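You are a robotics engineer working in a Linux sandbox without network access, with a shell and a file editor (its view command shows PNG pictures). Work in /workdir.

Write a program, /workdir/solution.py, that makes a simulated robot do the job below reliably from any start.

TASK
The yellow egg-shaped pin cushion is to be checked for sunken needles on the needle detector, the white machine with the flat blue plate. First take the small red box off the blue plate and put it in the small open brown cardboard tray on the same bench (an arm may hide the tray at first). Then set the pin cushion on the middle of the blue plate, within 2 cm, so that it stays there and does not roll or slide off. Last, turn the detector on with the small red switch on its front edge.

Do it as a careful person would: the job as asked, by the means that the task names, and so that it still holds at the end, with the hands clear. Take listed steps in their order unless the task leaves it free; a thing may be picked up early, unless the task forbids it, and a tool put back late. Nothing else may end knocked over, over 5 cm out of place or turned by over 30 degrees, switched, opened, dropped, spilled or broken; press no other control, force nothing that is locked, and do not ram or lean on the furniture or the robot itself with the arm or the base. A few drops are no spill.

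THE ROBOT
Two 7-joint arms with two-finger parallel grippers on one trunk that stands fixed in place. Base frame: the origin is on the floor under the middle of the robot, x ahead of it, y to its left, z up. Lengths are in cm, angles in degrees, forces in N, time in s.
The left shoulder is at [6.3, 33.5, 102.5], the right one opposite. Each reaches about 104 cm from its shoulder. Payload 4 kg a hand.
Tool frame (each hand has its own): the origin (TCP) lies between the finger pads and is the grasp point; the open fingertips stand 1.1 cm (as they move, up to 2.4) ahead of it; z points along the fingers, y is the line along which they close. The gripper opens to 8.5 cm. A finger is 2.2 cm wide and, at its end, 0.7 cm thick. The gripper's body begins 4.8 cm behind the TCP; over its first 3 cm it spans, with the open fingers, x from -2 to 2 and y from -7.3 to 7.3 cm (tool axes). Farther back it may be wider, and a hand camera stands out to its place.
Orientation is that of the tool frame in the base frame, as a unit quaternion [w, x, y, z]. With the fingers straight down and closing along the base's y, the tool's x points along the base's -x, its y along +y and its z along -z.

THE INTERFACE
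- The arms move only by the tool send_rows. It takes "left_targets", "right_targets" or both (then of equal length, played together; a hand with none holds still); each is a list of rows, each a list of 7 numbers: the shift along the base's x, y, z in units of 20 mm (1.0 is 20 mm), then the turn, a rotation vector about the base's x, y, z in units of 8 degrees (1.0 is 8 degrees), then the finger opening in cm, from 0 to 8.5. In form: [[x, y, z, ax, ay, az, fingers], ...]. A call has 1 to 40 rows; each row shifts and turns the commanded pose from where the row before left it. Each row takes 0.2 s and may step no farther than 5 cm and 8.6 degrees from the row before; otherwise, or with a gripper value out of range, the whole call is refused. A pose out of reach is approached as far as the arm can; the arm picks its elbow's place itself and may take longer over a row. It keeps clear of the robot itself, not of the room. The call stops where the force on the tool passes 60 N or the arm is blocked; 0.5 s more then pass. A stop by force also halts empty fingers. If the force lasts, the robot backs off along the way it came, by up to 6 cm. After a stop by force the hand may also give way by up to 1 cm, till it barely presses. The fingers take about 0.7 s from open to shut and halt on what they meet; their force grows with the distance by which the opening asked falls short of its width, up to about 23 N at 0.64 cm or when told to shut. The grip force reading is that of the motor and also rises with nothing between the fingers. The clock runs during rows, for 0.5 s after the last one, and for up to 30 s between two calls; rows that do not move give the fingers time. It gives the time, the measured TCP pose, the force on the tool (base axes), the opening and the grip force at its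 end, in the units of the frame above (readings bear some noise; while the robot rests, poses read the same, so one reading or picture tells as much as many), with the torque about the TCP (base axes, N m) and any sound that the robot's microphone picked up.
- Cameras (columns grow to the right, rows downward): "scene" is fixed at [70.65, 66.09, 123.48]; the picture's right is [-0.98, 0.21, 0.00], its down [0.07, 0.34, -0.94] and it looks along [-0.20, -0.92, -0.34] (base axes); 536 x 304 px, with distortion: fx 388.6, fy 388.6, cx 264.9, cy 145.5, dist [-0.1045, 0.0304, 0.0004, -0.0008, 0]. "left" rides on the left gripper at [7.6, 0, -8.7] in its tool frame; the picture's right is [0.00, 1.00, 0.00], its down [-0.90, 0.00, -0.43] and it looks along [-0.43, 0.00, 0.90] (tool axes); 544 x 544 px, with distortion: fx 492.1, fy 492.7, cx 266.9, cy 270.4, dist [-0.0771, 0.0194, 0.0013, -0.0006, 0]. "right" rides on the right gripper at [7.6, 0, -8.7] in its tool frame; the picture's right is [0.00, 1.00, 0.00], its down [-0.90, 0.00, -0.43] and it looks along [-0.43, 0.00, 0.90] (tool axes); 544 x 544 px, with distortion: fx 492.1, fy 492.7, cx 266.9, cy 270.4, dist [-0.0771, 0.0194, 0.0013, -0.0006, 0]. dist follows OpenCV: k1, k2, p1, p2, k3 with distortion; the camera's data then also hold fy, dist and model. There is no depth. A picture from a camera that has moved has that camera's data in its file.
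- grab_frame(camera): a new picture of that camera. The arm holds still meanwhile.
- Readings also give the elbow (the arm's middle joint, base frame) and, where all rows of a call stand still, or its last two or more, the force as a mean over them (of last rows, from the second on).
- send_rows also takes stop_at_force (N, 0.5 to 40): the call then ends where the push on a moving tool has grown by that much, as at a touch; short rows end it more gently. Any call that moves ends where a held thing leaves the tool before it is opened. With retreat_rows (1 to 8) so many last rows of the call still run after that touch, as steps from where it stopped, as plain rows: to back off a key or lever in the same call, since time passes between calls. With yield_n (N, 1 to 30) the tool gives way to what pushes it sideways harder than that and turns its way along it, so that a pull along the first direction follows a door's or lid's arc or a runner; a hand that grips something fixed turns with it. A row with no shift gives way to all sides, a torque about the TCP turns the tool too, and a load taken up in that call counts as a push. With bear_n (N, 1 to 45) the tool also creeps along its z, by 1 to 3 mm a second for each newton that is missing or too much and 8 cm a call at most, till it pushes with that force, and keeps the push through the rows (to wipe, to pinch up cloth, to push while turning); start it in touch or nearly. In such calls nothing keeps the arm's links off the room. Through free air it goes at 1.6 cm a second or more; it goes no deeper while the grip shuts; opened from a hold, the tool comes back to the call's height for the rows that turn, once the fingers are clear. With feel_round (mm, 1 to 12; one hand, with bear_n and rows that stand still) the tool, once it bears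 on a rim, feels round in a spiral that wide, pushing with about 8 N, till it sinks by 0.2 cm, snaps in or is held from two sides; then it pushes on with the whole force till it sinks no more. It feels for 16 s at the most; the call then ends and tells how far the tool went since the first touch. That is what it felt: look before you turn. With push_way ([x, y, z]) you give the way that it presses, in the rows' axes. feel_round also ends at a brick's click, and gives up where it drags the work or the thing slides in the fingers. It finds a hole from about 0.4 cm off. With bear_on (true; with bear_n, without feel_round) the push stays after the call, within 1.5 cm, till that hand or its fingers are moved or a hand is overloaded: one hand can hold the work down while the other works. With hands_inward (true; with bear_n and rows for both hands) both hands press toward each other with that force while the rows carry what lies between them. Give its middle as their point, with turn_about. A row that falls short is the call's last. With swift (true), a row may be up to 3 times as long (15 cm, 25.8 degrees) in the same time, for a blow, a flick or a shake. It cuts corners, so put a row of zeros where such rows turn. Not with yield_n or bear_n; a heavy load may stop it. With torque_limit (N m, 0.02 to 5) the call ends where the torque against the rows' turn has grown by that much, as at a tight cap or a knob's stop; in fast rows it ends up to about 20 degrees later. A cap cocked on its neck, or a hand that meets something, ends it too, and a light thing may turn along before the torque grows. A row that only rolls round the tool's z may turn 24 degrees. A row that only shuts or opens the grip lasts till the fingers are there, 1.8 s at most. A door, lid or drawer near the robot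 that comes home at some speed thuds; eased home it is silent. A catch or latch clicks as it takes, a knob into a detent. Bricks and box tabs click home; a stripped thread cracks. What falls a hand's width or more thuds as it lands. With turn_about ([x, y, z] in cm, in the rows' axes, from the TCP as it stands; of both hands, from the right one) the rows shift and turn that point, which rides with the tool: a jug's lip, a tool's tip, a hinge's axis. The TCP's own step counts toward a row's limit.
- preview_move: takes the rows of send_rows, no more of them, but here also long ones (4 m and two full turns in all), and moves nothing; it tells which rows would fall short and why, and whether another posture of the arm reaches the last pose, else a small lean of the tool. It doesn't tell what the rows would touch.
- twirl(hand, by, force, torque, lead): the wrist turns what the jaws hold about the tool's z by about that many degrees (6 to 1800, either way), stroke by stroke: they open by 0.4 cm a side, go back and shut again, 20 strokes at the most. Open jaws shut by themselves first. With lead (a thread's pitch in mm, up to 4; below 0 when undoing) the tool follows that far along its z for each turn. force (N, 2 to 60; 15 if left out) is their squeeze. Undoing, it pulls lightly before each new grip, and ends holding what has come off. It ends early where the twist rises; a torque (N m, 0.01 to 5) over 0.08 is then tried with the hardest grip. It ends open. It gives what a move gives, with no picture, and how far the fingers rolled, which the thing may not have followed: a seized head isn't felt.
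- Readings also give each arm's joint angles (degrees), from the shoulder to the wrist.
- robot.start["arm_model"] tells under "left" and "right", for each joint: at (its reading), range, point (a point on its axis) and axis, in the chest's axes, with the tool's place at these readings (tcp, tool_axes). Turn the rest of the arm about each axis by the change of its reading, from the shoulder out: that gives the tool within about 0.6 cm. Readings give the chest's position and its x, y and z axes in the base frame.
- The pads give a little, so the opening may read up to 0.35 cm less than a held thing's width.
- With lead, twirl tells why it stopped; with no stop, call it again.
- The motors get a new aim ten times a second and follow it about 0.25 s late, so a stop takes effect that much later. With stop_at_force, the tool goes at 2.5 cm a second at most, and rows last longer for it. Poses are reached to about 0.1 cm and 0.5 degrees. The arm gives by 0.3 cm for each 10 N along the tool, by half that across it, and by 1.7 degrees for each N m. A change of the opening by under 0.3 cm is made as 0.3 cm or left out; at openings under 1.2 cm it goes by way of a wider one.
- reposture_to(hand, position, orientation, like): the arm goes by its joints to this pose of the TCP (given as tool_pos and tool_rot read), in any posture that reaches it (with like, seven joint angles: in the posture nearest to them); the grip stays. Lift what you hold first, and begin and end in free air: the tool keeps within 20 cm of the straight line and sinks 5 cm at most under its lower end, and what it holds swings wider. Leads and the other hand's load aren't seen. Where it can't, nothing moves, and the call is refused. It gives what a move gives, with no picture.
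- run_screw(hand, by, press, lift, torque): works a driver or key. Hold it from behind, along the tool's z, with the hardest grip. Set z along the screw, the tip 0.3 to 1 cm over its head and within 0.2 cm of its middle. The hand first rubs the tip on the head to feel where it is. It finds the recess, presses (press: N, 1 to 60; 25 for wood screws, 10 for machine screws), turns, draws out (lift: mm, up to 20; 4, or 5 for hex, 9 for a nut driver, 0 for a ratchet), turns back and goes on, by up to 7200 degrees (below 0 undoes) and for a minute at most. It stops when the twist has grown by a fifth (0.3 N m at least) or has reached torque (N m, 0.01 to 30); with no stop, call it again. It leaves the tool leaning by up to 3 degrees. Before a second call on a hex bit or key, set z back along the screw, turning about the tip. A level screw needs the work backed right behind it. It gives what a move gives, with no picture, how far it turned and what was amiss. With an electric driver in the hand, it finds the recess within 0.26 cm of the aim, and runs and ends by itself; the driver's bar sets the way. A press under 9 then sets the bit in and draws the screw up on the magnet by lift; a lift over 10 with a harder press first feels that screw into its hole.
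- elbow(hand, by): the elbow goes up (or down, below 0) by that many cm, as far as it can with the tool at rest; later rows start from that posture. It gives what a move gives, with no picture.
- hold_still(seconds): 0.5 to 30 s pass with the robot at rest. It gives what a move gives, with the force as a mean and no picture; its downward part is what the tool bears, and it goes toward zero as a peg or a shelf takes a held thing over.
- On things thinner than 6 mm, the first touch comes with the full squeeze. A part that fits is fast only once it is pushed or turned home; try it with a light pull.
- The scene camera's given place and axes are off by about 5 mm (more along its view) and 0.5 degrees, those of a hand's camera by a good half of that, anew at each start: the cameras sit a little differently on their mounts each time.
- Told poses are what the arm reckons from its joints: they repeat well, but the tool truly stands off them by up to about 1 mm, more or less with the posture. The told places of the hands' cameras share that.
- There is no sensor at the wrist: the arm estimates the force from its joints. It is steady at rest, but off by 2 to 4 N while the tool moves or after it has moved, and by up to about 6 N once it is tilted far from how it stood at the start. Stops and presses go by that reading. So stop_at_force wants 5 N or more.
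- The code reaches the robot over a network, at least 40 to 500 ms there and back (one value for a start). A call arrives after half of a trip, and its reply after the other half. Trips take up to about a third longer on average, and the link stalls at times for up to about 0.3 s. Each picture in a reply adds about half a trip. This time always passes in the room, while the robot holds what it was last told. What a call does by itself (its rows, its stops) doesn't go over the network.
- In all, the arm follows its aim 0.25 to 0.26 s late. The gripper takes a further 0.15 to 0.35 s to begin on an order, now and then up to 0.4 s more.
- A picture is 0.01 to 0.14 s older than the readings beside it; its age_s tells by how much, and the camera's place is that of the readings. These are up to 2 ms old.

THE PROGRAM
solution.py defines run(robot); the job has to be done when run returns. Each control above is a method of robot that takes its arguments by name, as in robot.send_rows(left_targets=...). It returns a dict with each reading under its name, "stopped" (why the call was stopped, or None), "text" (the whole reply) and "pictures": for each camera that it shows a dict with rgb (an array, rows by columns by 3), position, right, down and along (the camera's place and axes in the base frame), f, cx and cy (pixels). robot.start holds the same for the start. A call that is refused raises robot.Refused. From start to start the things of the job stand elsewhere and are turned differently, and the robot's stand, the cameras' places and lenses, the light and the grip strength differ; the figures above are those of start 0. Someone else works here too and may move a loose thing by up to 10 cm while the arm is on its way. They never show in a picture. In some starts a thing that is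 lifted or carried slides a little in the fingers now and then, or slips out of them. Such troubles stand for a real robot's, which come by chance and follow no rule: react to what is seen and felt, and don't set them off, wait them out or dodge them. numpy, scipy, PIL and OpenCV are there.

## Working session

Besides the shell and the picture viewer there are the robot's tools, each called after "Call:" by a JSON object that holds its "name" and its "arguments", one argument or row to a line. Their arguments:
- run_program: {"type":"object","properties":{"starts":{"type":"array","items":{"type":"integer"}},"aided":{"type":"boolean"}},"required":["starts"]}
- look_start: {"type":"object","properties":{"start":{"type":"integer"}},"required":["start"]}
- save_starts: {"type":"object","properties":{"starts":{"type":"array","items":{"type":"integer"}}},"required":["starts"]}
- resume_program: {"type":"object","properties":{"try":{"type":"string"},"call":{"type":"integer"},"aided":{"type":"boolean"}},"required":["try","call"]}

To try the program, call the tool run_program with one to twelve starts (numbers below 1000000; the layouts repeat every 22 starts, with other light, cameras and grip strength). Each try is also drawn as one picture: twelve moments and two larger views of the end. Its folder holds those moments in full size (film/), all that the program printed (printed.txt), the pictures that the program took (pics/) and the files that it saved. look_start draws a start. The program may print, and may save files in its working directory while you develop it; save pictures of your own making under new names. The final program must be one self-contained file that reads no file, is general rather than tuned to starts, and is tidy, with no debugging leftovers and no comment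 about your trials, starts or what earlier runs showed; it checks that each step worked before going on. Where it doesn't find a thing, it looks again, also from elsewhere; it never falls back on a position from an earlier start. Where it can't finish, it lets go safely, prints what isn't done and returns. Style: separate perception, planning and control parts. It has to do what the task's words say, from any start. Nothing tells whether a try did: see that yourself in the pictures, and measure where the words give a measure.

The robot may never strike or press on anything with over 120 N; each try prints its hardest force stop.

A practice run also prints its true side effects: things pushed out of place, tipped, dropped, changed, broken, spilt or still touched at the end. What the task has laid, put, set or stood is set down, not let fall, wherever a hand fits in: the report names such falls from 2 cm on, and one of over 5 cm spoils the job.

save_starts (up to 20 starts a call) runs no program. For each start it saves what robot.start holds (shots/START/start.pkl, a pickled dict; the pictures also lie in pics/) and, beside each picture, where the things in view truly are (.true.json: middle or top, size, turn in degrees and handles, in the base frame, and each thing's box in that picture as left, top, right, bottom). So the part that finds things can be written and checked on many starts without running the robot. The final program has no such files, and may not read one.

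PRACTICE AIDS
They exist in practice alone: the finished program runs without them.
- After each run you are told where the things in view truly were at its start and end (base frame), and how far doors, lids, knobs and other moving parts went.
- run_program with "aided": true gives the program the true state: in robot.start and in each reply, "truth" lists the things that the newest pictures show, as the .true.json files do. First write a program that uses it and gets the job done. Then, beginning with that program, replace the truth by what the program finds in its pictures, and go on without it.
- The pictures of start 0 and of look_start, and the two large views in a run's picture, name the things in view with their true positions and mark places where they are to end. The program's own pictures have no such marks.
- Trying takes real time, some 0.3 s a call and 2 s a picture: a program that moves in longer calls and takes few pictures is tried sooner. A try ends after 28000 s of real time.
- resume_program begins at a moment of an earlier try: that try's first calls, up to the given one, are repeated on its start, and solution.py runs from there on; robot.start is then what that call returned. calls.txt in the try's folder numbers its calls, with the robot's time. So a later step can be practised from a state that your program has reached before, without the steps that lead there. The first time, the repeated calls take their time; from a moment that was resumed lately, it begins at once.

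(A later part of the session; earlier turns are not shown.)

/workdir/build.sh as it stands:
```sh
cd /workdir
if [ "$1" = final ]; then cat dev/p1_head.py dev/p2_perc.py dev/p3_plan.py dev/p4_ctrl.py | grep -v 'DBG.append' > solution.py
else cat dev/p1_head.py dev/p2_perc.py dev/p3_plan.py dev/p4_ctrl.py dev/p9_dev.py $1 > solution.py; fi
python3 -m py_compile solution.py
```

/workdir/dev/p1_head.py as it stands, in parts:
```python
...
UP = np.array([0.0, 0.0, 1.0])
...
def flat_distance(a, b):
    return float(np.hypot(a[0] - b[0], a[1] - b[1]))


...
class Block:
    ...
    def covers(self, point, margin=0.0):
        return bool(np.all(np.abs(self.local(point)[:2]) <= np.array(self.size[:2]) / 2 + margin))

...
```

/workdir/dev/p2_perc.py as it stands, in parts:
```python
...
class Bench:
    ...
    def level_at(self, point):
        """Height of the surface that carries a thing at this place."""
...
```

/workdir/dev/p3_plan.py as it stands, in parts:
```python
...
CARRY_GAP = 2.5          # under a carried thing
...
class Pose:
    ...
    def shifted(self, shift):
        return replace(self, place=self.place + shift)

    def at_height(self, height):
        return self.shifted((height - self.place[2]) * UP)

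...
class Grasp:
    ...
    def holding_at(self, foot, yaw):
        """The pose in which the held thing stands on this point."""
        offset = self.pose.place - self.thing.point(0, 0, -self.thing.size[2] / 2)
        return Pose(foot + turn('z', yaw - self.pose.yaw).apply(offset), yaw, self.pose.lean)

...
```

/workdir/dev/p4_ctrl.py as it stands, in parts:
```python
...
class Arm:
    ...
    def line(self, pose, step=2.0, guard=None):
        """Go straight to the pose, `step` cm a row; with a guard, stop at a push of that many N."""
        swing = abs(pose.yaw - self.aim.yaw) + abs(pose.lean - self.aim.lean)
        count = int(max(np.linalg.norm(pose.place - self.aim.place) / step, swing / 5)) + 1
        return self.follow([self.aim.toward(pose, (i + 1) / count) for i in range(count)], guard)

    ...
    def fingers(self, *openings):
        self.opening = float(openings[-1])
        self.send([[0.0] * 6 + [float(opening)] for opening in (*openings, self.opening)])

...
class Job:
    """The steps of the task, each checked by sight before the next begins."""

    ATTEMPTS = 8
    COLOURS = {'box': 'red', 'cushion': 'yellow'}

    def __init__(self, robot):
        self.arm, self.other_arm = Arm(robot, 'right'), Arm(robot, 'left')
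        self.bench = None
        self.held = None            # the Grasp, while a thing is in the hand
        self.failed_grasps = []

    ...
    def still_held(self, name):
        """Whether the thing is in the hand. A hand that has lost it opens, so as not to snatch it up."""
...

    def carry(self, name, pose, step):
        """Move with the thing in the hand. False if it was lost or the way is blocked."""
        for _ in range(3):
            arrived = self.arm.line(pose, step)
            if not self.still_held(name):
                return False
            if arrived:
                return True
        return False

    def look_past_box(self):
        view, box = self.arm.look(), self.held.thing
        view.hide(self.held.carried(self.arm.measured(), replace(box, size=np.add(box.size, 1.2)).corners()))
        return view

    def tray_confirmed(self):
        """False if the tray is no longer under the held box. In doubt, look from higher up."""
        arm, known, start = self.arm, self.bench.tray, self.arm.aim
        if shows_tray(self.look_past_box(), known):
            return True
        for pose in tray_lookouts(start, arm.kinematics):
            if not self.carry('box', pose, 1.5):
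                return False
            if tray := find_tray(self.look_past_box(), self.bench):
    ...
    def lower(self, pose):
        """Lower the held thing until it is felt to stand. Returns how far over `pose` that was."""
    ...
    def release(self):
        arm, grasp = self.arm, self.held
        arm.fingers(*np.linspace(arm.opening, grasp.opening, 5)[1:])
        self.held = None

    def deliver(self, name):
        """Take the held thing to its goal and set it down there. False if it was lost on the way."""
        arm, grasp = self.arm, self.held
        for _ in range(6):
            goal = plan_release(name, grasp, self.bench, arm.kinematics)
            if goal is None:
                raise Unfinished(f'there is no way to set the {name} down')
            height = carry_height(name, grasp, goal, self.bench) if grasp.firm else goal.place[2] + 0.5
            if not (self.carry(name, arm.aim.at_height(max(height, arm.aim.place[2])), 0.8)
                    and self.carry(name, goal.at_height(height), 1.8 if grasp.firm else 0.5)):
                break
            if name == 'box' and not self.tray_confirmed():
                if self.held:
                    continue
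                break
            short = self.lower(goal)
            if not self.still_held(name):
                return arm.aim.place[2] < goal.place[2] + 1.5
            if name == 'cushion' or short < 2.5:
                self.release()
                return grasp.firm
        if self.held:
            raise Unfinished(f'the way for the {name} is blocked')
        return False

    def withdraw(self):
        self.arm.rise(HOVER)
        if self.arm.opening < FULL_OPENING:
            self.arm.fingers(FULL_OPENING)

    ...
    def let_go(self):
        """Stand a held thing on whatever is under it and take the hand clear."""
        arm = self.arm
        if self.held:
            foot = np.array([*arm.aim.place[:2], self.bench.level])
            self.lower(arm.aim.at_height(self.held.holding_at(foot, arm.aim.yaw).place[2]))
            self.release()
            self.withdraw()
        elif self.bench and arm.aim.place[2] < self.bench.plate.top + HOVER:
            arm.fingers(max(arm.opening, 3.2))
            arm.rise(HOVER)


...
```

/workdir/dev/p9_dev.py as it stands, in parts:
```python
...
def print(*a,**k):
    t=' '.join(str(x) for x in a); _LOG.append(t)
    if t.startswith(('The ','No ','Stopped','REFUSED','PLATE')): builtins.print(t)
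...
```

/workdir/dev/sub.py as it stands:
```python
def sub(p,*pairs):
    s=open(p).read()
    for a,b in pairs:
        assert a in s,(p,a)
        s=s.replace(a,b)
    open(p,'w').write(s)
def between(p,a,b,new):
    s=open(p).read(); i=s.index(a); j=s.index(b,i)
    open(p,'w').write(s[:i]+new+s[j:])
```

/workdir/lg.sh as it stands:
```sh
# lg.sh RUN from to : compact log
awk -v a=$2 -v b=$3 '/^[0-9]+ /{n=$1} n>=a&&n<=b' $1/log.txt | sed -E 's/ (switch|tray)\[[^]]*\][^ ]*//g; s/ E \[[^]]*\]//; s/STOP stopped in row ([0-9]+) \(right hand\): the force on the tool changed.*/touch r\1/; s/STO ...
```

Call:
{"name": "run_program", "arguments": {
  "starts": [31,22,4,2,27,28],
  "aided": true
}}

```text
start 31: the program ran to its end; ended at 235 s after 79 calls; force stops 0; side effects: none; picture: runs/016_start31/film.png
truly, at the start (base frame, cm): hook box middle [73.5, -45.0, 84.1], turned -90.0 degrees; bits tray top [61.5, -8.5, 78.5], turned -101.0 degrees; pin cushion middle [52.2, -23.6, 80.7], turned 91.0 degrees; needle detector plate top [73.5, -45.0, 83.0], turned -90.0 degrees; needle detector power switch middle [54.9, -55.0, 80.1], turned to -0.0 degrees (shut 0.0, open 50.0); bits tray middle [61.5, -8.5, 80.5], turned -101.0 degrees; empty spool middle [56.0, 8.0, 79.2], turned -90.0 degrees; jacket on a hanger middle [22.7, -77.1, 109.1], turned -92.0 degrees; ribbon winder zero key middle [70.7, -16.0, 81.0], slid to -0.0 (shut 0.0, open 0.4); work ticket middle [51.5, -33.0, 78.1], its own corners [[49.5, -29.2, 78.0], [48.5, -36.1, 78.0], [53.5, -36.8, 78.0], [54.5, -29.9, 78.0]], 100% lying open; blazer button middle [57.7, 15.8, 78.5], turned -60.0 degrees; button dish middle [56.0, 19.0, 78.6], turned -90.0 degrees; ribbon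 winder crank middle [81.8, -7.0, 90.5], turned to 0.0 degrees (shut 0.0, open 360.0); jacket on a hanger middle [14.6, -77.2, 109.1], turned -89.0 degrees; take-up turntable middle [78.5, -16.0, 83.9], turned to 0.0 degrees (shut 0.0, open 360.0); ribbon winder middle [78.5, -7.0, 82.7], turned -90.0 degrees
truly, at the end (base frame, cm): hook box middle [61.6, -8.5, 79.4], turned -102.0 degrees; bits tray top [61.5, -8.5, 78.5], turned -101.0 degrees; pin cushion middle [73.8, -45.0, 85.7], turned 85.0 degrees; needle detector plate top [73.5, -45.0, 83.0], turned -90.0 degrees; needle detector power switch middle [54.9, -55.0, 81.5], turned to 48.3 degrees (shut 0.0, open 50.0); needle detector middle [78.5, -45.0, 84.2], turned -90.0 degrees; sixth row fourth notion drawer middle [98.7, -38.7, 117.0], slid to 0.0 (shut 0.0, open 12.8); sixth row fifth notion drawer middle [98.7, -52.5, 117.0], slid to 0.0 (shut 0.0, open 12.8); fifth row fourth notion drawer middle [98.7, -38.7, 126.3], slid to 0.0 (shut 0.0, open 12.8); fifth row fifth notion drawer middle [98.7, -52.5, 126.3], slid to 0.0 (shut 0.0, open 12.8); sixth row third notion drawer middle [98.7, -24.9, 117.0], slid to 0.0 (shut 0.0, open 12.8); work ticket middle [51.5, -33.0, 78.1], its own corners [[49.5, -29.2, 78.0], [48.5, -36.1, 78.0], [53.5, -36.8, 78.0], [54.5, -29.9, 78.0]], 100% lying open; sixth row sixth notion drawer middle [98.7, -66.3, 117.0], slid to 0.0 (shut 0.0, open 12.8); take-up turntable middle [78.5, -16.0, 83.9], turned to 0.0 degrees (shut 0.0, open 360.0); ribbon winder zero key middle [70.7, -16.0, 81.0], slid to -0.0 (shut 0.0, open 0.4); fifth row third notion drawer middle [98.7, -24.9, 126.3], slid to 0.0 (shut 0.0, open 12.8)
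truly, parts that move: needle detector power switch turns from 0 (shut) to 50 (open) degrees: -0 at the start, -0 to 48.3 on the way, 48.3 at the end; ribbon winder zero key slides from 0 (shut) to 4 (open) mm: -0 at the start, -0 to -0 on the way, -0 at the end; ribbon winder crank turns from 0 (shut) to 360 (open) degrees: 0 at the start, 0 to 0 on the way, 0 at the end; take-up turntable turns from 0 (shut) to 360 (open) degrees: 0 at the start, 0 to 0 on the way, 0 at the end; sixth row fourth notion drawer slides from 0 (shut) to 128 (open) mm: 0 at the start, 0 to 0 on the way, 0 at the end; sixth row fifth notion drawer slides from 0 (shut) to 128 (open) mm: 0 at the start, 0 to 0 on the way, 0 at the end; sixth row third notion drawer slides from 0 (shut) to 128 (open) mm: 0 at the start, 0 to 0 on the way, 0 at the end; fifth row fourth notion drawer slides from 0 (shut) to 128 (open) mm: 0 at the start, 0 to 0 on the way, 0 at the end

start 22: the program ran to its end; ended at 338 s after 123 calls; force stops 0; side effects: none; picture: runs/016_start22/film.png
truly, at the start (base frame, cm): hook box middle [73.5, -40.0, 84.1], turned -90.0 degrees; bits tray top [56.3, -0.6, 78.5], turned -170.0 degrees; pin cushion middle [61.9, -15.9, 80.7], turned 5.0 degrees; needle detector plate top [73.5, -40.0, 83.0], turned -90.0 degrees; needle detector power switch middle [54.9, -50.0, 80.1], turned to -0.0 degrees (shut 0.0, open 50.0); bits tray middle [56.3, -0.6, 80.5], turned -170.0 degrees; ribbon winder zero key middle [70.7, -11.0, 81.0], slid to -0.0 (shut 0.0, open 0.4); ribbon winder crank middle [81.8, -2.0, 90.5], turned to 0.0 degrees (shut 0.0, open 360.0); empty spool middle [56.0, 13.0, 79.2], turned -90.0 degrees; jacket on a hanger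 middle [22.6, -72.1, 109.1], turned -92.0 degrees; work ticket middle [51.5, -28.0, 78.1], its own corners [[49.5, -24.2, 78.0], [48.5, -31.1, 78.0], [53.5, -31.8, 78.0], [54.5, -24.9, 78.0]], 100% lying open; take-up turntable middle [78.5, -11.0, 83.9], turned to 0.0 degrees (shut 0.0, open 360.0); ribbon winder middle [78.5, -2.0, 82.7], turned -90.0 degrees; bagged skirt middle [64.0, -69.0, 79.6], turned -87.0 degrees; shirt button middle [54.3, 20.8, 78.5], turned -43.0 degrees; blazer button middle [57.7, 20.8, 78.5], turned -60.0 degrees
truly, at the end (base frame, cm): hook box middle [56.1, -0.8, 79.4], turned -171.0 degrees; bits tray top [56.3, -0.6, 78.5], turned -170.0 degrees; pin cushion middle [73.4, -40.0, 85.7], turned 71.0 degrees; needle detector plate top [73.5, -40.0, 83.0], turned -90.0 degrees; needle detector power switch middle [54.9, -50.0, 81.5], turned to 48.7 degrees (shut 0.0, open 50.0); needle detector middle [78.5, -40.0, 84.2], turned -90.0 degrees; sixth row fourth notion drawer middle [98.7, -33.7, 117.0], slid to 0.0 (shut 0.0, open 12.8); sixth row fifth notion drawer middle [98.7, -47.5, 117.0], slid to 0.0 (shut 0.0, open 12.8); fifth row fourth notion drawer middle [98.7, -33.7, 126.3], slid to 0.0 (shut 0.0, open 12.8); fifth row fifth notion drawer middle [98.7, -47.5, 126.3], slid to 0.0 (shut 0.0, open 12.8); sixth row third notion drawer middle [98.7, -19.9, 117.0], slid to 0.0 (shut 0.0, open 12.8); work ticket middle [51.5, -28.0, 78.1], its own corners [[49.5, -24.2, 78.0], [48.5, -31.1, 78.0], [53.5, -31.8, 78.0], [54.5, -24.9, 78.0]], 100% lying open; sixth row sixth notion drawer middle [98.7, -61.3, 117.0], slid to 0.0 (shut 0.0, open 12.8); take-up turntable middle [78.5, -11.0, 83.9], turned to 0.0 degrees (shut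 0.0, open 360.0); ribbon winder zero key middle [70.7, -11.0, 81.0], slid to -0.0 (shut 0.0, open 0.4); fifth row third notion drawer middle [98.7, -19.9, 126.3], slid to 0.0 (shut 0.0, open 12.8)
truly, parts that move: needle detector power switch turns from 0 (shut) to 50 (open) degrees: -0 at the start, -0 to 48.7 on the way, 48.7 at the end; ribbon winder zero key slides from 0 (shut) to 4 (open) mm: -0 at the start, -0 to -0 on the way, -0 at the end; ribbon winder crank turns from 0 (shut) to 360 (open) degrees: 0 at the start, 0 to 0 on the way, 0 at the end; take-up turntable turns from 0 (shut) to 360 (open) degrees: 0 at the start, 0 to 0 on the way, 0 at the end; sixth row fourth notion drawer slides from 0 (shut) to 128 (open) mm: 0 at the start, 0 to 0 on the way, 0 at the end; sixth row fifth notion drawer slides from 0 (shut) to 128 (open) mm: 0 at the start, 0 to 0 on the way, 0 at the end; sixth row third notion drawer slides from 0 (shut) to 128 (open) mm: 0 at the start, 0 to 0 on the way, 0 at the end; fifth row fourth notion drawer slides from 0 (shut) to 128 (open) mm: 0 at the start, 0 to 0 on the way, 0 at the end
The hand met something on its way down to the box.
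The box slipped out of the fingers.
The cushion slipped out of the fingers.

start 4: the program ran to its end; ended at 244 s after 81 calls; force stops 0; side effects: none; picture: runs/016_start4/film.png
truly, at the start (base frame, cm): hook box middle [73.5, -40.0, 84.1], turned -90.0 degrees; bits tray top [58.0, -2.0, 78.5], turned -90.0 degrees; pin cushion middle [63.9, -17.6, 80.7], turned -12.0 degrees; needle detector plate top [73.5, -40.0, 83.0], turned -90.0 degrees; needle detector power switch middle [54.9, -50.0, 80.1], turned to -0.0 degrees (shut 0.0, open 50.0); bits tray middle [58.0, -2.0, 80.5], turned -90.0 degrees; empty spool middle [56.0, 13.0, 79.2], turned -90.0 degrees; jacket on a hanger middle [22.7, -72.1, 109.1], turned -92.0 degrees; jacket on a hanger middle [14.6, -72.2, 109.1], turned -89.0 degrees; work ticket middle [51.5, -28.0, 78.1], its own corners [[49.5, -24.2, 78.0], [48.5, -31.1, 78.0], [53.5, -31.8, 78.0], [54.5, -24.9, 78.0]], 100% lying open; skirt on a hanger middle [8.6, -72.1, 112.9], turned -90.0 degrees; ribbon winder zero key middle [70.7, -11.0, 81.0], slid to -0.0 (shut 0.0, open 0.4); skirt on a hanger middle [2.7, -72.0, 112.9], turned -88.0 degrees; button dish middle [56.0, 24.0, 78.6], turned -90.0 degrees; skirt on a hanger middle [-2.6, -72.1, 112.9], turned -90.0 degrees; take-up turntable middle [78.5, -11.0, 83.9], turned to 0.0 degrees (shut 0.0, open 360.0)
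truly, at the end (base frame, cm): hook box middle [58.1, -2.2, 79.4], turned -90.0 degrees; bits tray top [58.0, -2.0, 78.5], turned -90.0 degrees; pin cushion middle [73.6, -40.0, 85.7], turned -95.0 degrees; needle detector plate top [73.5, -40.0, 83.0], turned -90.0 degrees; needle detector power switch middle [54.9, -50.0, 81.5], turned to 49.1 degrees (shut 0.0, open 50.0); needle detector middle [78.5, -40.0, 84.2], turned -90.0 degrees; sixth row fourth notion drawer middle [98.7, -33.7, 117.0], slid to 0.0 (shut 0.0, open 12.8); sixth row fifth notion drawer middle [98.7, -47.5, 117.0], slid to 0.0 (shut 0.0, open 12.8); fifth row fourth notion drawer middle [98.7, -33.7, 126.3], slid to 0.0 (shut 0.0, open 12.8); fifth row fifth notion drawer middle [98.7, -47.5, 126.3], slid to 0.0 (shut 0.0, open 12.8); sixth row third notion drawer middle [98.7, -19.9, 117.0], slid to 0.0 (shut 0.0, open 12.8); work ticket middle [51.5, -28.0, 78.1], its own corners [[49.5, -24.2, 78.0], [48.5, -31.1, 78.0], [53.5, -31.8, 78.0], [54.5, -24.9, 78.0]], 100% lying open; sixth row sixth notion drawer middle [98.7, -61.3, 117.0], slid to 0.0 (shut 0.0, open 12.8); take-up turntable middle [78.5, -11.0, 83.9], turned to 0.0 degrees (shut 0.0, open 360.0); ribbon winder zero key middle [70.7, -11.0, 81.0], slid to -0.0 (shut 0.0, open 0.4); fifth row third notion drawer middle [98.7, -19.9, 126.3], slid to 0.0 (shut 0.0, open 12.8)
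truly, parts that move: needle detector power switch turns from 0 (shut) to 50 (open) degrees: -0 at the start, -0 to 49.1 on the way, 49.1 at the end; ribbon winder zero key slides from 0 (shut) to 4 (open) mm: -0 at the start, -0 to -0 on the way, -0 at the end; take-up turntable turns from 0 (shut) to 360 (open) degrees: 0 at the start, 0 to 0 on the way, 0 at the end; sixth row fourth notion drawer slides from 0 (shut) to 128 (open) mm: 0 at the start, 0 to 0 on the way, 0 at the end; sixth row fifth notion drawer slides from 0 (shut) to 128 (open) mm: 0 at the start, 0 to 0 on the way, 0 at the end; sixth row third notion drawer slides from 0 (shut) to 128 (open) mm: 0 at the start, 0 to 0 on the way, 0 at the end; ribbon winder crank turns from 0 (shut) to 360 (open) degrees: 0 at the start, 0 to 0 on the way, 0 at the end; fifth row fourth notion drawer slides from 0 (shut) to 128 (open) mm: 0 at the start, 0 to 0 on the way, 0 at the end

start 2: the program ran to its end; ended at 232 s after 89 calls; force stops 0; side effects: none; picture: runs/016_start2/film.png
truly, at the start (base frame, cm): hook box middle [78.5, -40.0, 84.1], turned -90.0 degrees; bits tray top [63.9, -0.5, 78.5], turned -3.0 degrees; pin cushion middle [58.9, -17.7, 80.7], turned 102.0 degrees; needle detector plate top [78.5, -40.0, 83.0], turned -90.0 degrees; needle detector power switch middle [59.9, -50.0, 80.1], turned to -0.0 degrees (shut 0.0, open 50.0); jacket on a hanger middle [27.7, -72.1, 109.1], turned -92.0 degrees; jacket on a hanger middle [19.6, -72.2, 109.1], turned -89.0 degrees; skirt on a hanger middle [13.6, -72.1, 112.9], turned -90.0 degrees; bits tray middle [63.9, -0.5, 80.5], turned -3.0 degrees; skirt on a hanger middle [7.7, -72.0, 112.9], turned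 -88.0 degrees; empty spool middle [61.0, 13.0, 79.2], turned -90.0 degrees; work ticket middle [56.5, -28.0, 78.1], its own corners [[54.5, -24.2, 78.0], [53.5, -31.1, 78.0], [58.5, -31.8, 78.0], [59.5, -24.9, 78.0]], 100% lying open; shirt button middle [59.3, 20.8, 78.5], turned -43.0 degrees; skirt on a hanger middle [2.4, -72.1, 112.9], turned -90.0 degrees; blazer button middle [62.7, 20.8, 78.5], turned -60.0 degrees
truly, at the end (base frame, cm): hook box middle [64.2, -1.1, 79.4], turned -3.0 degrees; bits tray top [63.9, -0.5, 78.5], turned -3.0 degrees; pin cushion middle [78.7, -40.0, 85.7], turned 86.0 degrees; needle detector plate top [78.5, -40.0, 83.0], turned -90.0 degrees; needle detector power switch middle [59.9, -50.0, 81.5], turned to 50.0 degrees (shut 0.0, open 50.0); needle detector middle [83.5, -40.0, 84.2], turned -90.0 degrees; sixth row fourth notion drawer middle [103.7, -33.7, 117.0], slid to 0.0 (shut 0.0, open 12.8); sixth row fifth notion drawer middle [103.7, -47.5, 117.0], slid to 0.0 (shut 0.0, open 12.8); fifth row fourth notion drawer middle [103.7, -33.7, 126.3], slid to 0.0 (shut 0.0, open 12.8); fifth row fifth notion drawer middle [103.7, -47.5, 126.3], slid to 0.0 (shut 0.0, open 12.8); sixth row third notion drawer middle [103.7, -19.9, 117.0], slid to 0.0 (shut 0.0, open 12.8); sixth row sixth notion drawer middle [103.7, -61.3, 117.0], slid to 0.0 (shut 0.0, open 12.8); work ticket middle [56.5, -28.0, 78.1], its own corners [[54.5, -24.2, 78.0], [53.5, -31.1, 78.0], [58.5, -31.8, 78.0], [59.5, -24.9, 78.0]], 100% lying open; take-up turntable middle [83.5, -11.0, 83.9], turned to 0.0 degrees (shut 0.0, open 360.0); ribbon winder zero key middle [75.7, -11.0, 81.0], slid to -0.0 (shut 0.0, open 0.4); fifth row third notion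 drawer middle [103.7, -19.9, 126.3], slid to 0.0 (shut 0.0, open 12.8)
truly, parts that move: needle detector power switch turns from 0 (shut) to 50 (open) degrees: -0 at the start, -0 to 50 on the way, 50 at the end; ribbon winder zero key slides from 0 (shut) to 4 (open) mm: -0 at the start, -0 to -0 on the way, -0 at the end; take-up turntable turns from 0 (shut) to 360 (open) degrees: 0 at the start, 0 to 0 on the way, 0 at the end; sixth row fourth notion drawer slides from 0 (shut) to 128 (open) mm: 0 at the start, 0 to 0 on the way, 0 at the end; sixth row fifth notion drawer slides from 0 (shut) to 128 (open) mm: 0 at the start, 0 to 0 on the way, 0 at the end; sixth row third notion drawer slides from 0 (shut) to 128 (open) mm: 0 at the start, 0 to 0 on the way, 0 at the end; ribbon winder crank turns from 0 (shut) to 360 (open) degrees: 0 at the start, 0 to 0 on the way, 0 at the end; fifth row fourth notion drawer slides from 0 (shut) to 128 (open) mm: 0 at the start, 0 to 0 on the way, 0 at the end
The box is no longer between the fingers.

start 27: the program ran to its end; ended at 229 s after 79 calls; force stops 0; side effects: none; picture: runs/016_start27/film.png
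truly, at the start (base frame, cm): hook box middle [73.5, -40.0, 84.1], turned -90.0 degrees; bits tray top [55.9, -0.8, 78.5], turned 160.0 degrees; pin cushion middle [60.5, -16.7, 80.7], turned 11.0 degrees; needle detector plate top [73.5, -40.0, 83.0], turned -90.0 degrees; needle detector power switch middle [54.9, -50.0, 80.1], turned to -0.0 degrees (shut 0.0, open 50.0); jacket on a hanger middle [22.6, -72.1, 109.1], turned -92.0 degrees; bits tray middle [55.9, -0.8, 80.5], turned 160.0 degrees; jacket on a hanger middle [14.6, -72.2, 109.1], turned -89.0 degrees; bagged skirt middle [64.0, -69.0, 79.6], turned -87.0 degrees; empty spool middle [56.0, 13.0, 79.2], turned -90.0 degrees; shirt button middle [54.3, 20.8, 78.5], turned -43.0 degrees; skirt on a hanger middle [8.6, -72.1, 112.9], turned -90.0 degrees; blazer button middle [57.7, 20.8, 78.5], turned -60.0 degrees; shirt button middle [54.3, 24.0, 78.5], turned -86.0 degrees; button dish middle [56.0, 24.0, 78.6], turned -90.0 degrees; blazer button middle [57.7, 24.0, 78.5], turned -27.0 degrees
truly, at the end (base frame, cm): hook box middle [55.7, -0.7, 79.4], turned -18.0 degrees; bits tray top [55.9, -0.8, 78.5], turned 160.0 degrees; pin cushion middle [73.3, -40.0, 85.7], turned 82.0 degrees; needle detector plate top [73.5, -40.0, 83.0], turned -90.0 degrees; needle detector power switch middle [54.9, -50.0, 81.5], turned to 50.0 degrees (shut 0.0, open 50.0); needle detector middle [78.5, -40.0, 84.2], turned -90.0 degrees; sixth row fourth notion drawer middle [98.7, -33.7, 117.0], slid to 0.0 (shut 0.0, open 12.8); sixth row fifth notion drawer middle [98.7, -47.5, 117.0], slid to 0.0 (shut 0.0, open 12.8); fifth row fourth notion drawer middle [98.7, -33.7, 126.3], slid to 0.0 (shut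 0.0, open 12.8); fifth row fifth notion drawer middle [98.7, -47.5, 126.3], slid to 0.0 (shut 0.0, open 12.8); sixth row third notion drawer middle [98.7, -19.9, 117.0], slid to 0.0 (shut 0.0, open 12.8); work ticket middle [51.5, -28.0, 78.1], its own corners [[49.5, -24.2, 78.0], [48.5, -31.1, 78.0], [53.5, -31.8, 78.0], [54.5, -24.9, 78.0]], 100% lying open; sixth row sixth notion drawer middle [98.7, -61.3, 117.0], slid to 0.0 (shut 0.0, open 12.8); take-up turntable middle [78.5, -11.0, 83.9], turned to 0.0 degrees (shut 0.0, open 360.0); ribbon winder zero key middle [70.7, -11.0, 81.0], slid to -0.0 (shut 0.0, open 0.4); fifth row third notion drawer middle [98.7, -19.9, 126.3], slid to 0.0 (shut 0.0, open 12.8)
truly, parts that move: needle detector power switch turns from 0 (shut) to 50 (open) degrees: -0 at the start, -0 to 50 on the way, 50 at the end; ribbon winder zero key slides from 0 (shut) to 4 (open) mm: -0 at the start, -0 to -0 on the way, -0 at the end; take-up turntable turns from 0 (shut) to 360 (open) degrees: 0 at the start, 0 to 0 on the way, 0 at the end; sixth row fourth notion drawer slides from 0 (shut) to 128 (open) mm: 0 at the start, 0 to 0 on the way, 0 at the end; sixth row fifth notion drawer slides from 0 (shut) to 128 (open) mm: 0 at the start, 0 to 0 on the way, 0 at the end; sixth row third notion drawer slides from 0 (shut) to 128 (open) mm: 0 at the start, 0 to 0 on the way, 0 at the end; ribbon winder crank turns from 0 (shut) to 360 (open) degrees: 0 at the start, 0 to 0 on the way, 0 at the end; fifth row fourth notion drawer slides from 0 (shut) to 128 (open) mm: 0 at the start, 0 to 0 on the way, 0 at the end

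start 28: the program ran to its end; ended at 290 s after 105 calls; force stops 0; side effects: none; picture: runs/016_start28/film.png
truly, at the start (base frame, cm): hook box middle [73.5, -40.0, 84.1], turned -90.0 degrees; bits tray top [58.0, -2.0, 78.5], turned -90.0 degrees; pin cushion middle [61.9, -17.5, 80.7], turned 65.0 degrees; needle detector plate top [73.5, -40.0, 83.0], turned -90.0 degrees; needle detector power switch middle [54.9, -50.0, 80.1], turned to -0.0 degrees (shut 0.0, open 50.0); bits tray middle [58.0, -2.0, 80.5], turned -90.0 degrees; jacket on a hanger middle [22.6, -72.1, 109.1], turned -92.0 degrees; ribbon winder zero key middle [70.7, -11.0, 81.0], slid to -0.0 (shut 0.0, open 0.4); ribbon winder crank middle [81.8, -2.0, 90.5], turned to 0.0 degrees (shut 0.0, open 360.0); empty spool middle [56.0, 13.0, 79.2], turned -90.0 degrees; take-up turntable middle [78.5, -11.0, 83.9], turned to 0.0 degrees (shut 0.0, open 360.0); jacket on a hanger middle [14.6, -72.2, 109.1], turned -89.0 degrees; ribbon winder middle [78.5, -2.0, 82.7], turned -90.0 degrees; work ticket middle [51.5, -28.0, 78.1], its own corners [[49.5, -24.2, 78.0], [48.5, -31.1, 78.0], [53.5, -31.8, 78.0], [54.5, -24.9, 78.0]], 100% lying open; shirt button middle [54.3, 20.8, 78.5], turned -43.0 degrees; skirt on a hanger middle [8.6, -72.1, 112.9], turned -90.0 degrees
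truly, at the end (base frame, cm): hook box middle [57.8, -1.8, 79.4], turned -90.0 degrees; bits tray top [57.9, -1.7, 78.5], turned -91.0 degrees; pin cushion middle [72.6, -40.8, 86.3], turned 36.0 degrees; needle detector plate top [73.5, -40.0, 83.0], turned -90.0 degrees; needle detector power switch middle [54.9, -50.0, 81.5], turned to 49.6 degrees (shut 0.0, open 50.0); needle detector middle [78.5, -40.0, 84.2], turned -90.0 degrees; sixth row fifth notion drawer middle [98.7, -47.5, 117.0], slid to 0.0 (shut 0.0, open 12.8); sixth row fourth notion drawer middle [98.7, -33.7, 117.0], slid to 0.0 (shut 0.0, open 12.8); fifth row fifth notion drawer middle [98.7, -47.5, 126.3], slid to 0.0 (shut 0.0, open 12.8); fifth row fourth notion drawer middle [98.7, -33.7, 126.3], slid to 0.0 (shut 0.0, open 12.8); work ticket middle [51.5, -28.0, 78.1], its own corners [[49.5, -24.2, 78.0], [48.5, -31.1, 78.0], [53.5, -31.8, 78.0], [54.5, -24.9, 78.0]], 100% lying open; sixth row sixth notion drawer middle [98.7, -61.3, 117.0], slid to 0.0 (shut 0.0, open 12.8); sixth row third notion drawer middle [98.7, -19.9, 117.0], slid to 0.0 (shut 0.0, open 12.8); take-up turntable middle [78.5, -11.0, 83.9], turned to 0.0 degrees (shut 0.0, open 360.0); bagged skirt middle [64.0, -69.0, 79.6], turned -87.0 degrees; shirt button middle [54.3, 27.2, 78.5], turned -5.0 degrees
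truly, parts that move: needle detector power switch turns from 0 (shut) to 50 (open) degrees: -0 at the start, -0 to 49.6 on the way, 49.6 at the end; ribbon winder zero key slides from 0 (shut) to 4 (open) mm: -0 at the start, -0 to -0 on the way, -0 at the end; ribbon winder crank turns from 0 (shut) to 360 (open) degrees: 0 at the start, 0 to 0 on the way, 0 at the end; take-up turntable turns from 0 (shut) to 360 (open) degrees: 0 at the start, 0 to 0 on the way, 0 at the end; sixth row fourth notion drawer slides from 0 (shut) to 128 (open) mm: 0 at the start, 0 to 0 on the way, 0 at the end; sixth row fifth notion drawer slides from 0 (shut) to 128 (open) mm: 0 at the start, 0 to 0 on the way, 0 at the end; sixth row third notion drawer slides from 0 (shut) to 128 (open) mm: 0 at the start, 0 to 0 on the way, 0 at the end; fifth row fourth notion drawer slides from 0 (shut) to 128 (open) mm: 0 at the start, 0 to 0 on the way, 0 at the end
The cushion slipped out of the fingers.
```

```bash
cd /workdir && bash lg.sh runs/016_start28 40 105 | grep -v "^ box\|repo" | sed -E 's/ box\[[^]]*\][^ ]*//; s/ F \[[^]]*\]//' | cut -c1-100 | head -70; for r in runs/016*; do echo -n "$r "; grep " hold " $r/log.txt | sed -E 's/.* op ([0-9.]+) ([0-9.]+) .*/\1@\2/' | xargs; done
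```

```text
40 PIC11 cushion[61.9, -17.5, 80.7]65.0/0
 cushion B[ 61.72 -17.59 80.63] 153 [9. 7. 5.5] 
 plan_grasp G P[ 61.8 -17.66 80.23] -39 15 op 7.8 w 7.2 firm True 
42 PIC12 cushion[61.9, -17.5, 80.7]65.0/0
 cushion B[ 61.77 -17.56 80.63] 154 [9. 7. 5.5] 
 plan_grasp G P[ 61.85 -17.62 80.23] -38 15 op 7.8 w 7.2 firm True 
43 send 117.2 [61.84, -17.64, 90.22] op 7.84 0.1 
44 send 118.2 [61.84, -17.64, 90.22] op 7.84 0.1 
45 send 123.0 [61.79, -17.64, 80.19] op 7.84 0.0 
46 PIC13 cushion[61.9, -17.5, 80.7]65.0/0
 agreement 0.98 
47 send 125.6 [61.88, -17.57, 80.68] op 5.11 11.1 
48 hold 127.6 [61.8, -17.61, 80.21] op 5.07 9.0 
49 send 129.2 [61.75, -17.63, 83.6] op 5.5 17.3 LEFT r5
50 send 130.9 [61.77, -17.64, 83.58] op 5.07 5.4 
51 hold 132.9 [61.77, -17.64, 83.58] op 5.07 6.0 
52 send 135.0 [61.93, -17.68, 87.75] op 5.07 5.6 
53 send 137.8 [67.57, -26.9, 89.55] op 4.99 0.8 LEFT r7
54 send 139.0 [67.63, -26.88, 89.67] op 5.03 1.8 
55 hold 141.0 [67.64, -26.88, 89.7] op 5.03 2.1 
56 send 143.5 [73.18, -40.08, 87.41] op 4.95 0.1 
57 send 144.7 [73.19, -40.21, 87.43] op 4.95 0.0 
58 hold 146.7 [73.19, -40.21, 87.43] op 4.95 0.0 
59 send 147.8 [73.19, -40.21, 87.43] op 4.56 0.1 
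60 hold 149.8 [73.19, -40.21, 87.43] op 4.56 0.0 
The cushion slipped out of the fingers.
61 send 152.6 [73.19, -40.21, 87.43] op 7.84 0.0 
62 send 154.7 [73.18, -40.19, 97.45] op 7.84 0.1 
63 send 156.7 [73.19, -40.17, 97.45] op 8.5 0.0 
65 PIC14 cushion[60.5, -15.3, 81.3]164.0/76
 cushion B[ 60.53 -15.16 81.25] 118 [9. 6.3 6.8] 
 plan_grasp G P[ 60.5 -15.05 80.85] 106 15 op 8.5 w 6.6 firm True 
67 PIC15 cushion[60.5, -15.3, 81.3]164.0/76
 cushion B[ 60.45 -15.1 81.36] 125 [9. 5.9 7. ] 
 plan_grasp G P[ 60.4 -15. 80.96] 113 15 op 8.5 w 6.2 firm True 
68 send 178.6 [60.4, -14.94, 90.94] op 8.5 0.2 
69 send 183.5 [60.42, -14.97, 80.89] op 8.5 0.0 
70 PIC16 cushion[60.5, -15.3, 81.3]164.0/76
 agreement 0.93 
71 send 187.2 [60.46, -14.99, 81.13] op 4.1 6.3 
72 hold 189.2 [60.46, -14.98, 81.13] op 4.1 6.0 
73 send 192.0 [60.42, -14.96, 88.43] op 4.1 6.0 
74 send 197.6 [73.38, -40.22, 88.32] op 4.1 6.1 
75 send 198.7 [73.42, -40.17, 87.73] op 4.1 5.2 
76 send 202.3 [73.4, -40.16, 86.14] op 4.06 6.2 touch r14
77 send 203.5 [73.41, -40.17, 86.14] op 4.06 5.9 
78 hold 205.4 [73.41, -40.17, 86.14] op 4.06 6.6 
79 send 208.2 [73.4, -40.19, 86.14] op 8.5 0.0 
80 send 210.4 [73.4, -40.23, 96.2] op 8.5 0.0 
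82 PIC17 cushion[72.6, -40.8, 86.3]36.0/76
 cushion B[ 72.35 -40.95 86.37] 172 [9. 5.8 7. ] 
83 hold 215.8 [69.08, -40.08, 104.62] op 8.5 0.1 
84 PIC18 cushion[72.6, -40.8, 86.3]36.0/76
Done: set the pin cushion on the middle of the plate.
86 PIC19 cushion[72.6, -40.8, 86.3]36.0/76
88 PIC20 cushion[72.6, -40.8, 86.3]36.0/76
 find_switch (array([ 54.33, -50.06, 79.75]), False) ((0.13), (0.91))
89 send 238.6 [52.66, -44.9, 92.87] op 3.24 0.1 
91 send 246.5 [53.41, -50.0, 81.16] op 3.24 0.1 
92 send 248.7 [53.37, -50.07, 81.13] op 1.4 15.9 
93 send 252.7 [54.68, -50.05, 83.2] op 1.4 15.1 
94 send 254.4 [54.71, -50.01, 83.24] op 3.16 0.1 ['heard: click']
95 send 255.8 [53.72, -50.0, 85.23] op 3.16 0.1 
96 send 258.0 [49.12, -50.05, 91.09] op 3.16 0.0 
97 send 259.9 [49.13, -50.04, 91.1] op 8.5 0.1 
99 PIC21 cushion[72.6, -40.8, 86.3]36.0/76
101 PIC22 cushion[72.6, -40.8, 86.3]36.0/76
 find_switch (array([ 54.42, -50.02, 81.61]), True) ((0.02), (1.19))
Done: turn the detector on.
103 PIC23 cushion[72.6, -40.8, 86.3]36.0/76
runs/016_start2 6.23@0.1 6.0@1.8 5.93@15.5 5.93@15.4 5.0@7.8 5.0@7.6 8.51@0.0 8.51@0.0
runs/016_start22 6.24@0.1 5.96@6.3 5.88@0.1 5.56@0.0 6.24@0.1 6.0@2.7 6.0@2.4 5.2@9.6 4.8@0.1 4.4@0.1 5.28@7.4 5.24@6.7 8.52@0.1 8.48@0.0
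runs/016_start27 6.23@0.0 6.0@2.2 5.92@14.1 5.92@14.0 5.13@8.2 5.05@7.1 8.53@0.0 8.53@0.1
runs/016_start28 6.24@0.0 6.01@2.0 5.93@12.8 5.93@13.3 5.07@9.0 5.07@6.0 5.03@2.1 4.95@0.0 4.56@0.0 4.1@6.0 4.06@6.6 8.5@0.1 8.5@0.1
runs/016_start31 6.24@0.1 6.02@1.9 5.89@18.4 5.89@18.5 5.06@9.3 4.99@9.6 8.51@0.1 8.51@0.1
runs/016_start4 6.24@0.0 5.95@4.0 5.95@4.1 5.95@3.7 5.01@9.4 5.04@7.6 8.52@0.0 8.52@0.2
```

```bash
cd /workdir && python3 - <<'EOF'
import sys; sys.path.insert(0,'dev')
from sub import *
p='dev/p4_ctrl.py'
between(p,"    def carry(self, name","    def look_past_box",'''    def carry(self, name, pose, step):
        """Move with the thing in the hand. False if it did not get there.

        After a stop the thing may hang lower in the fingers. Over free ground it is then put down,
        to be taken anew; elsewhere it is carried on higher.
        """
        arm = self.arm
        for _ in range(4):
            arrived = arm.line(pose, step)
            if not self.still_held(name):
                return False
            if arrived:
                return True
            print(f'The {name} slid in the fingers or met something.')
            place = arm.aim.place
            if flat_distance(place, self.held.pose.place) < 1.5 or self.bench.plate.covers(place, -5.0):
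                self.put_down()
                return False
            arm.line(arm.aim.shifted(CARRY_GAP * UP), step=0.8)
            pose = pose.at_height(max(pose.place[2], arm.aim.place[2]))
        return False

''')
sub(p,("""    def deliver(self, name):
""",'''    def put_down(self):
        """Stand the held thing on whatever is under it."""
        pose = self.arm.aim
        foot = np.array([*pose.place[:2], self.bench.level_at(pose.place)])
        self.lower(pose.at_height(self.held.holding_at(foot, pose.yaw).place[2]))
        self.release()

    def deliver(self, name):
'''),
('''        """Stand a held thing on whatever is under it and take the hand clear."""
''','''        """Empty the hand and take it clear."""
'''),
("""            foot = np.array([*arm.aim.place[:2], self.bench.level])
            self.lower(arm.aim.at_height(self.held.holding_at(foot, arm.aim.yaw).place[2]))
            self.release()
            self.withdraw()
""","""            self.put_down()
            self.withdraw()
"""),("ATTEMPTS = 8","ATTEMPTS = 10"))
EOF
bash build.sh; grep -n "ATTEMPTS" dev/p4_ctrl.py
```

```text
104:    ATTEMPTS = 10
348:        for attempt in range(self.ATTEMPTS):
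358:            last = attempt == self.ATTEMPTS - 1
402:        for attempt in range(self.ATTEMPTS + 1):
406:            if attempt < self.ATTEMPTS:
```

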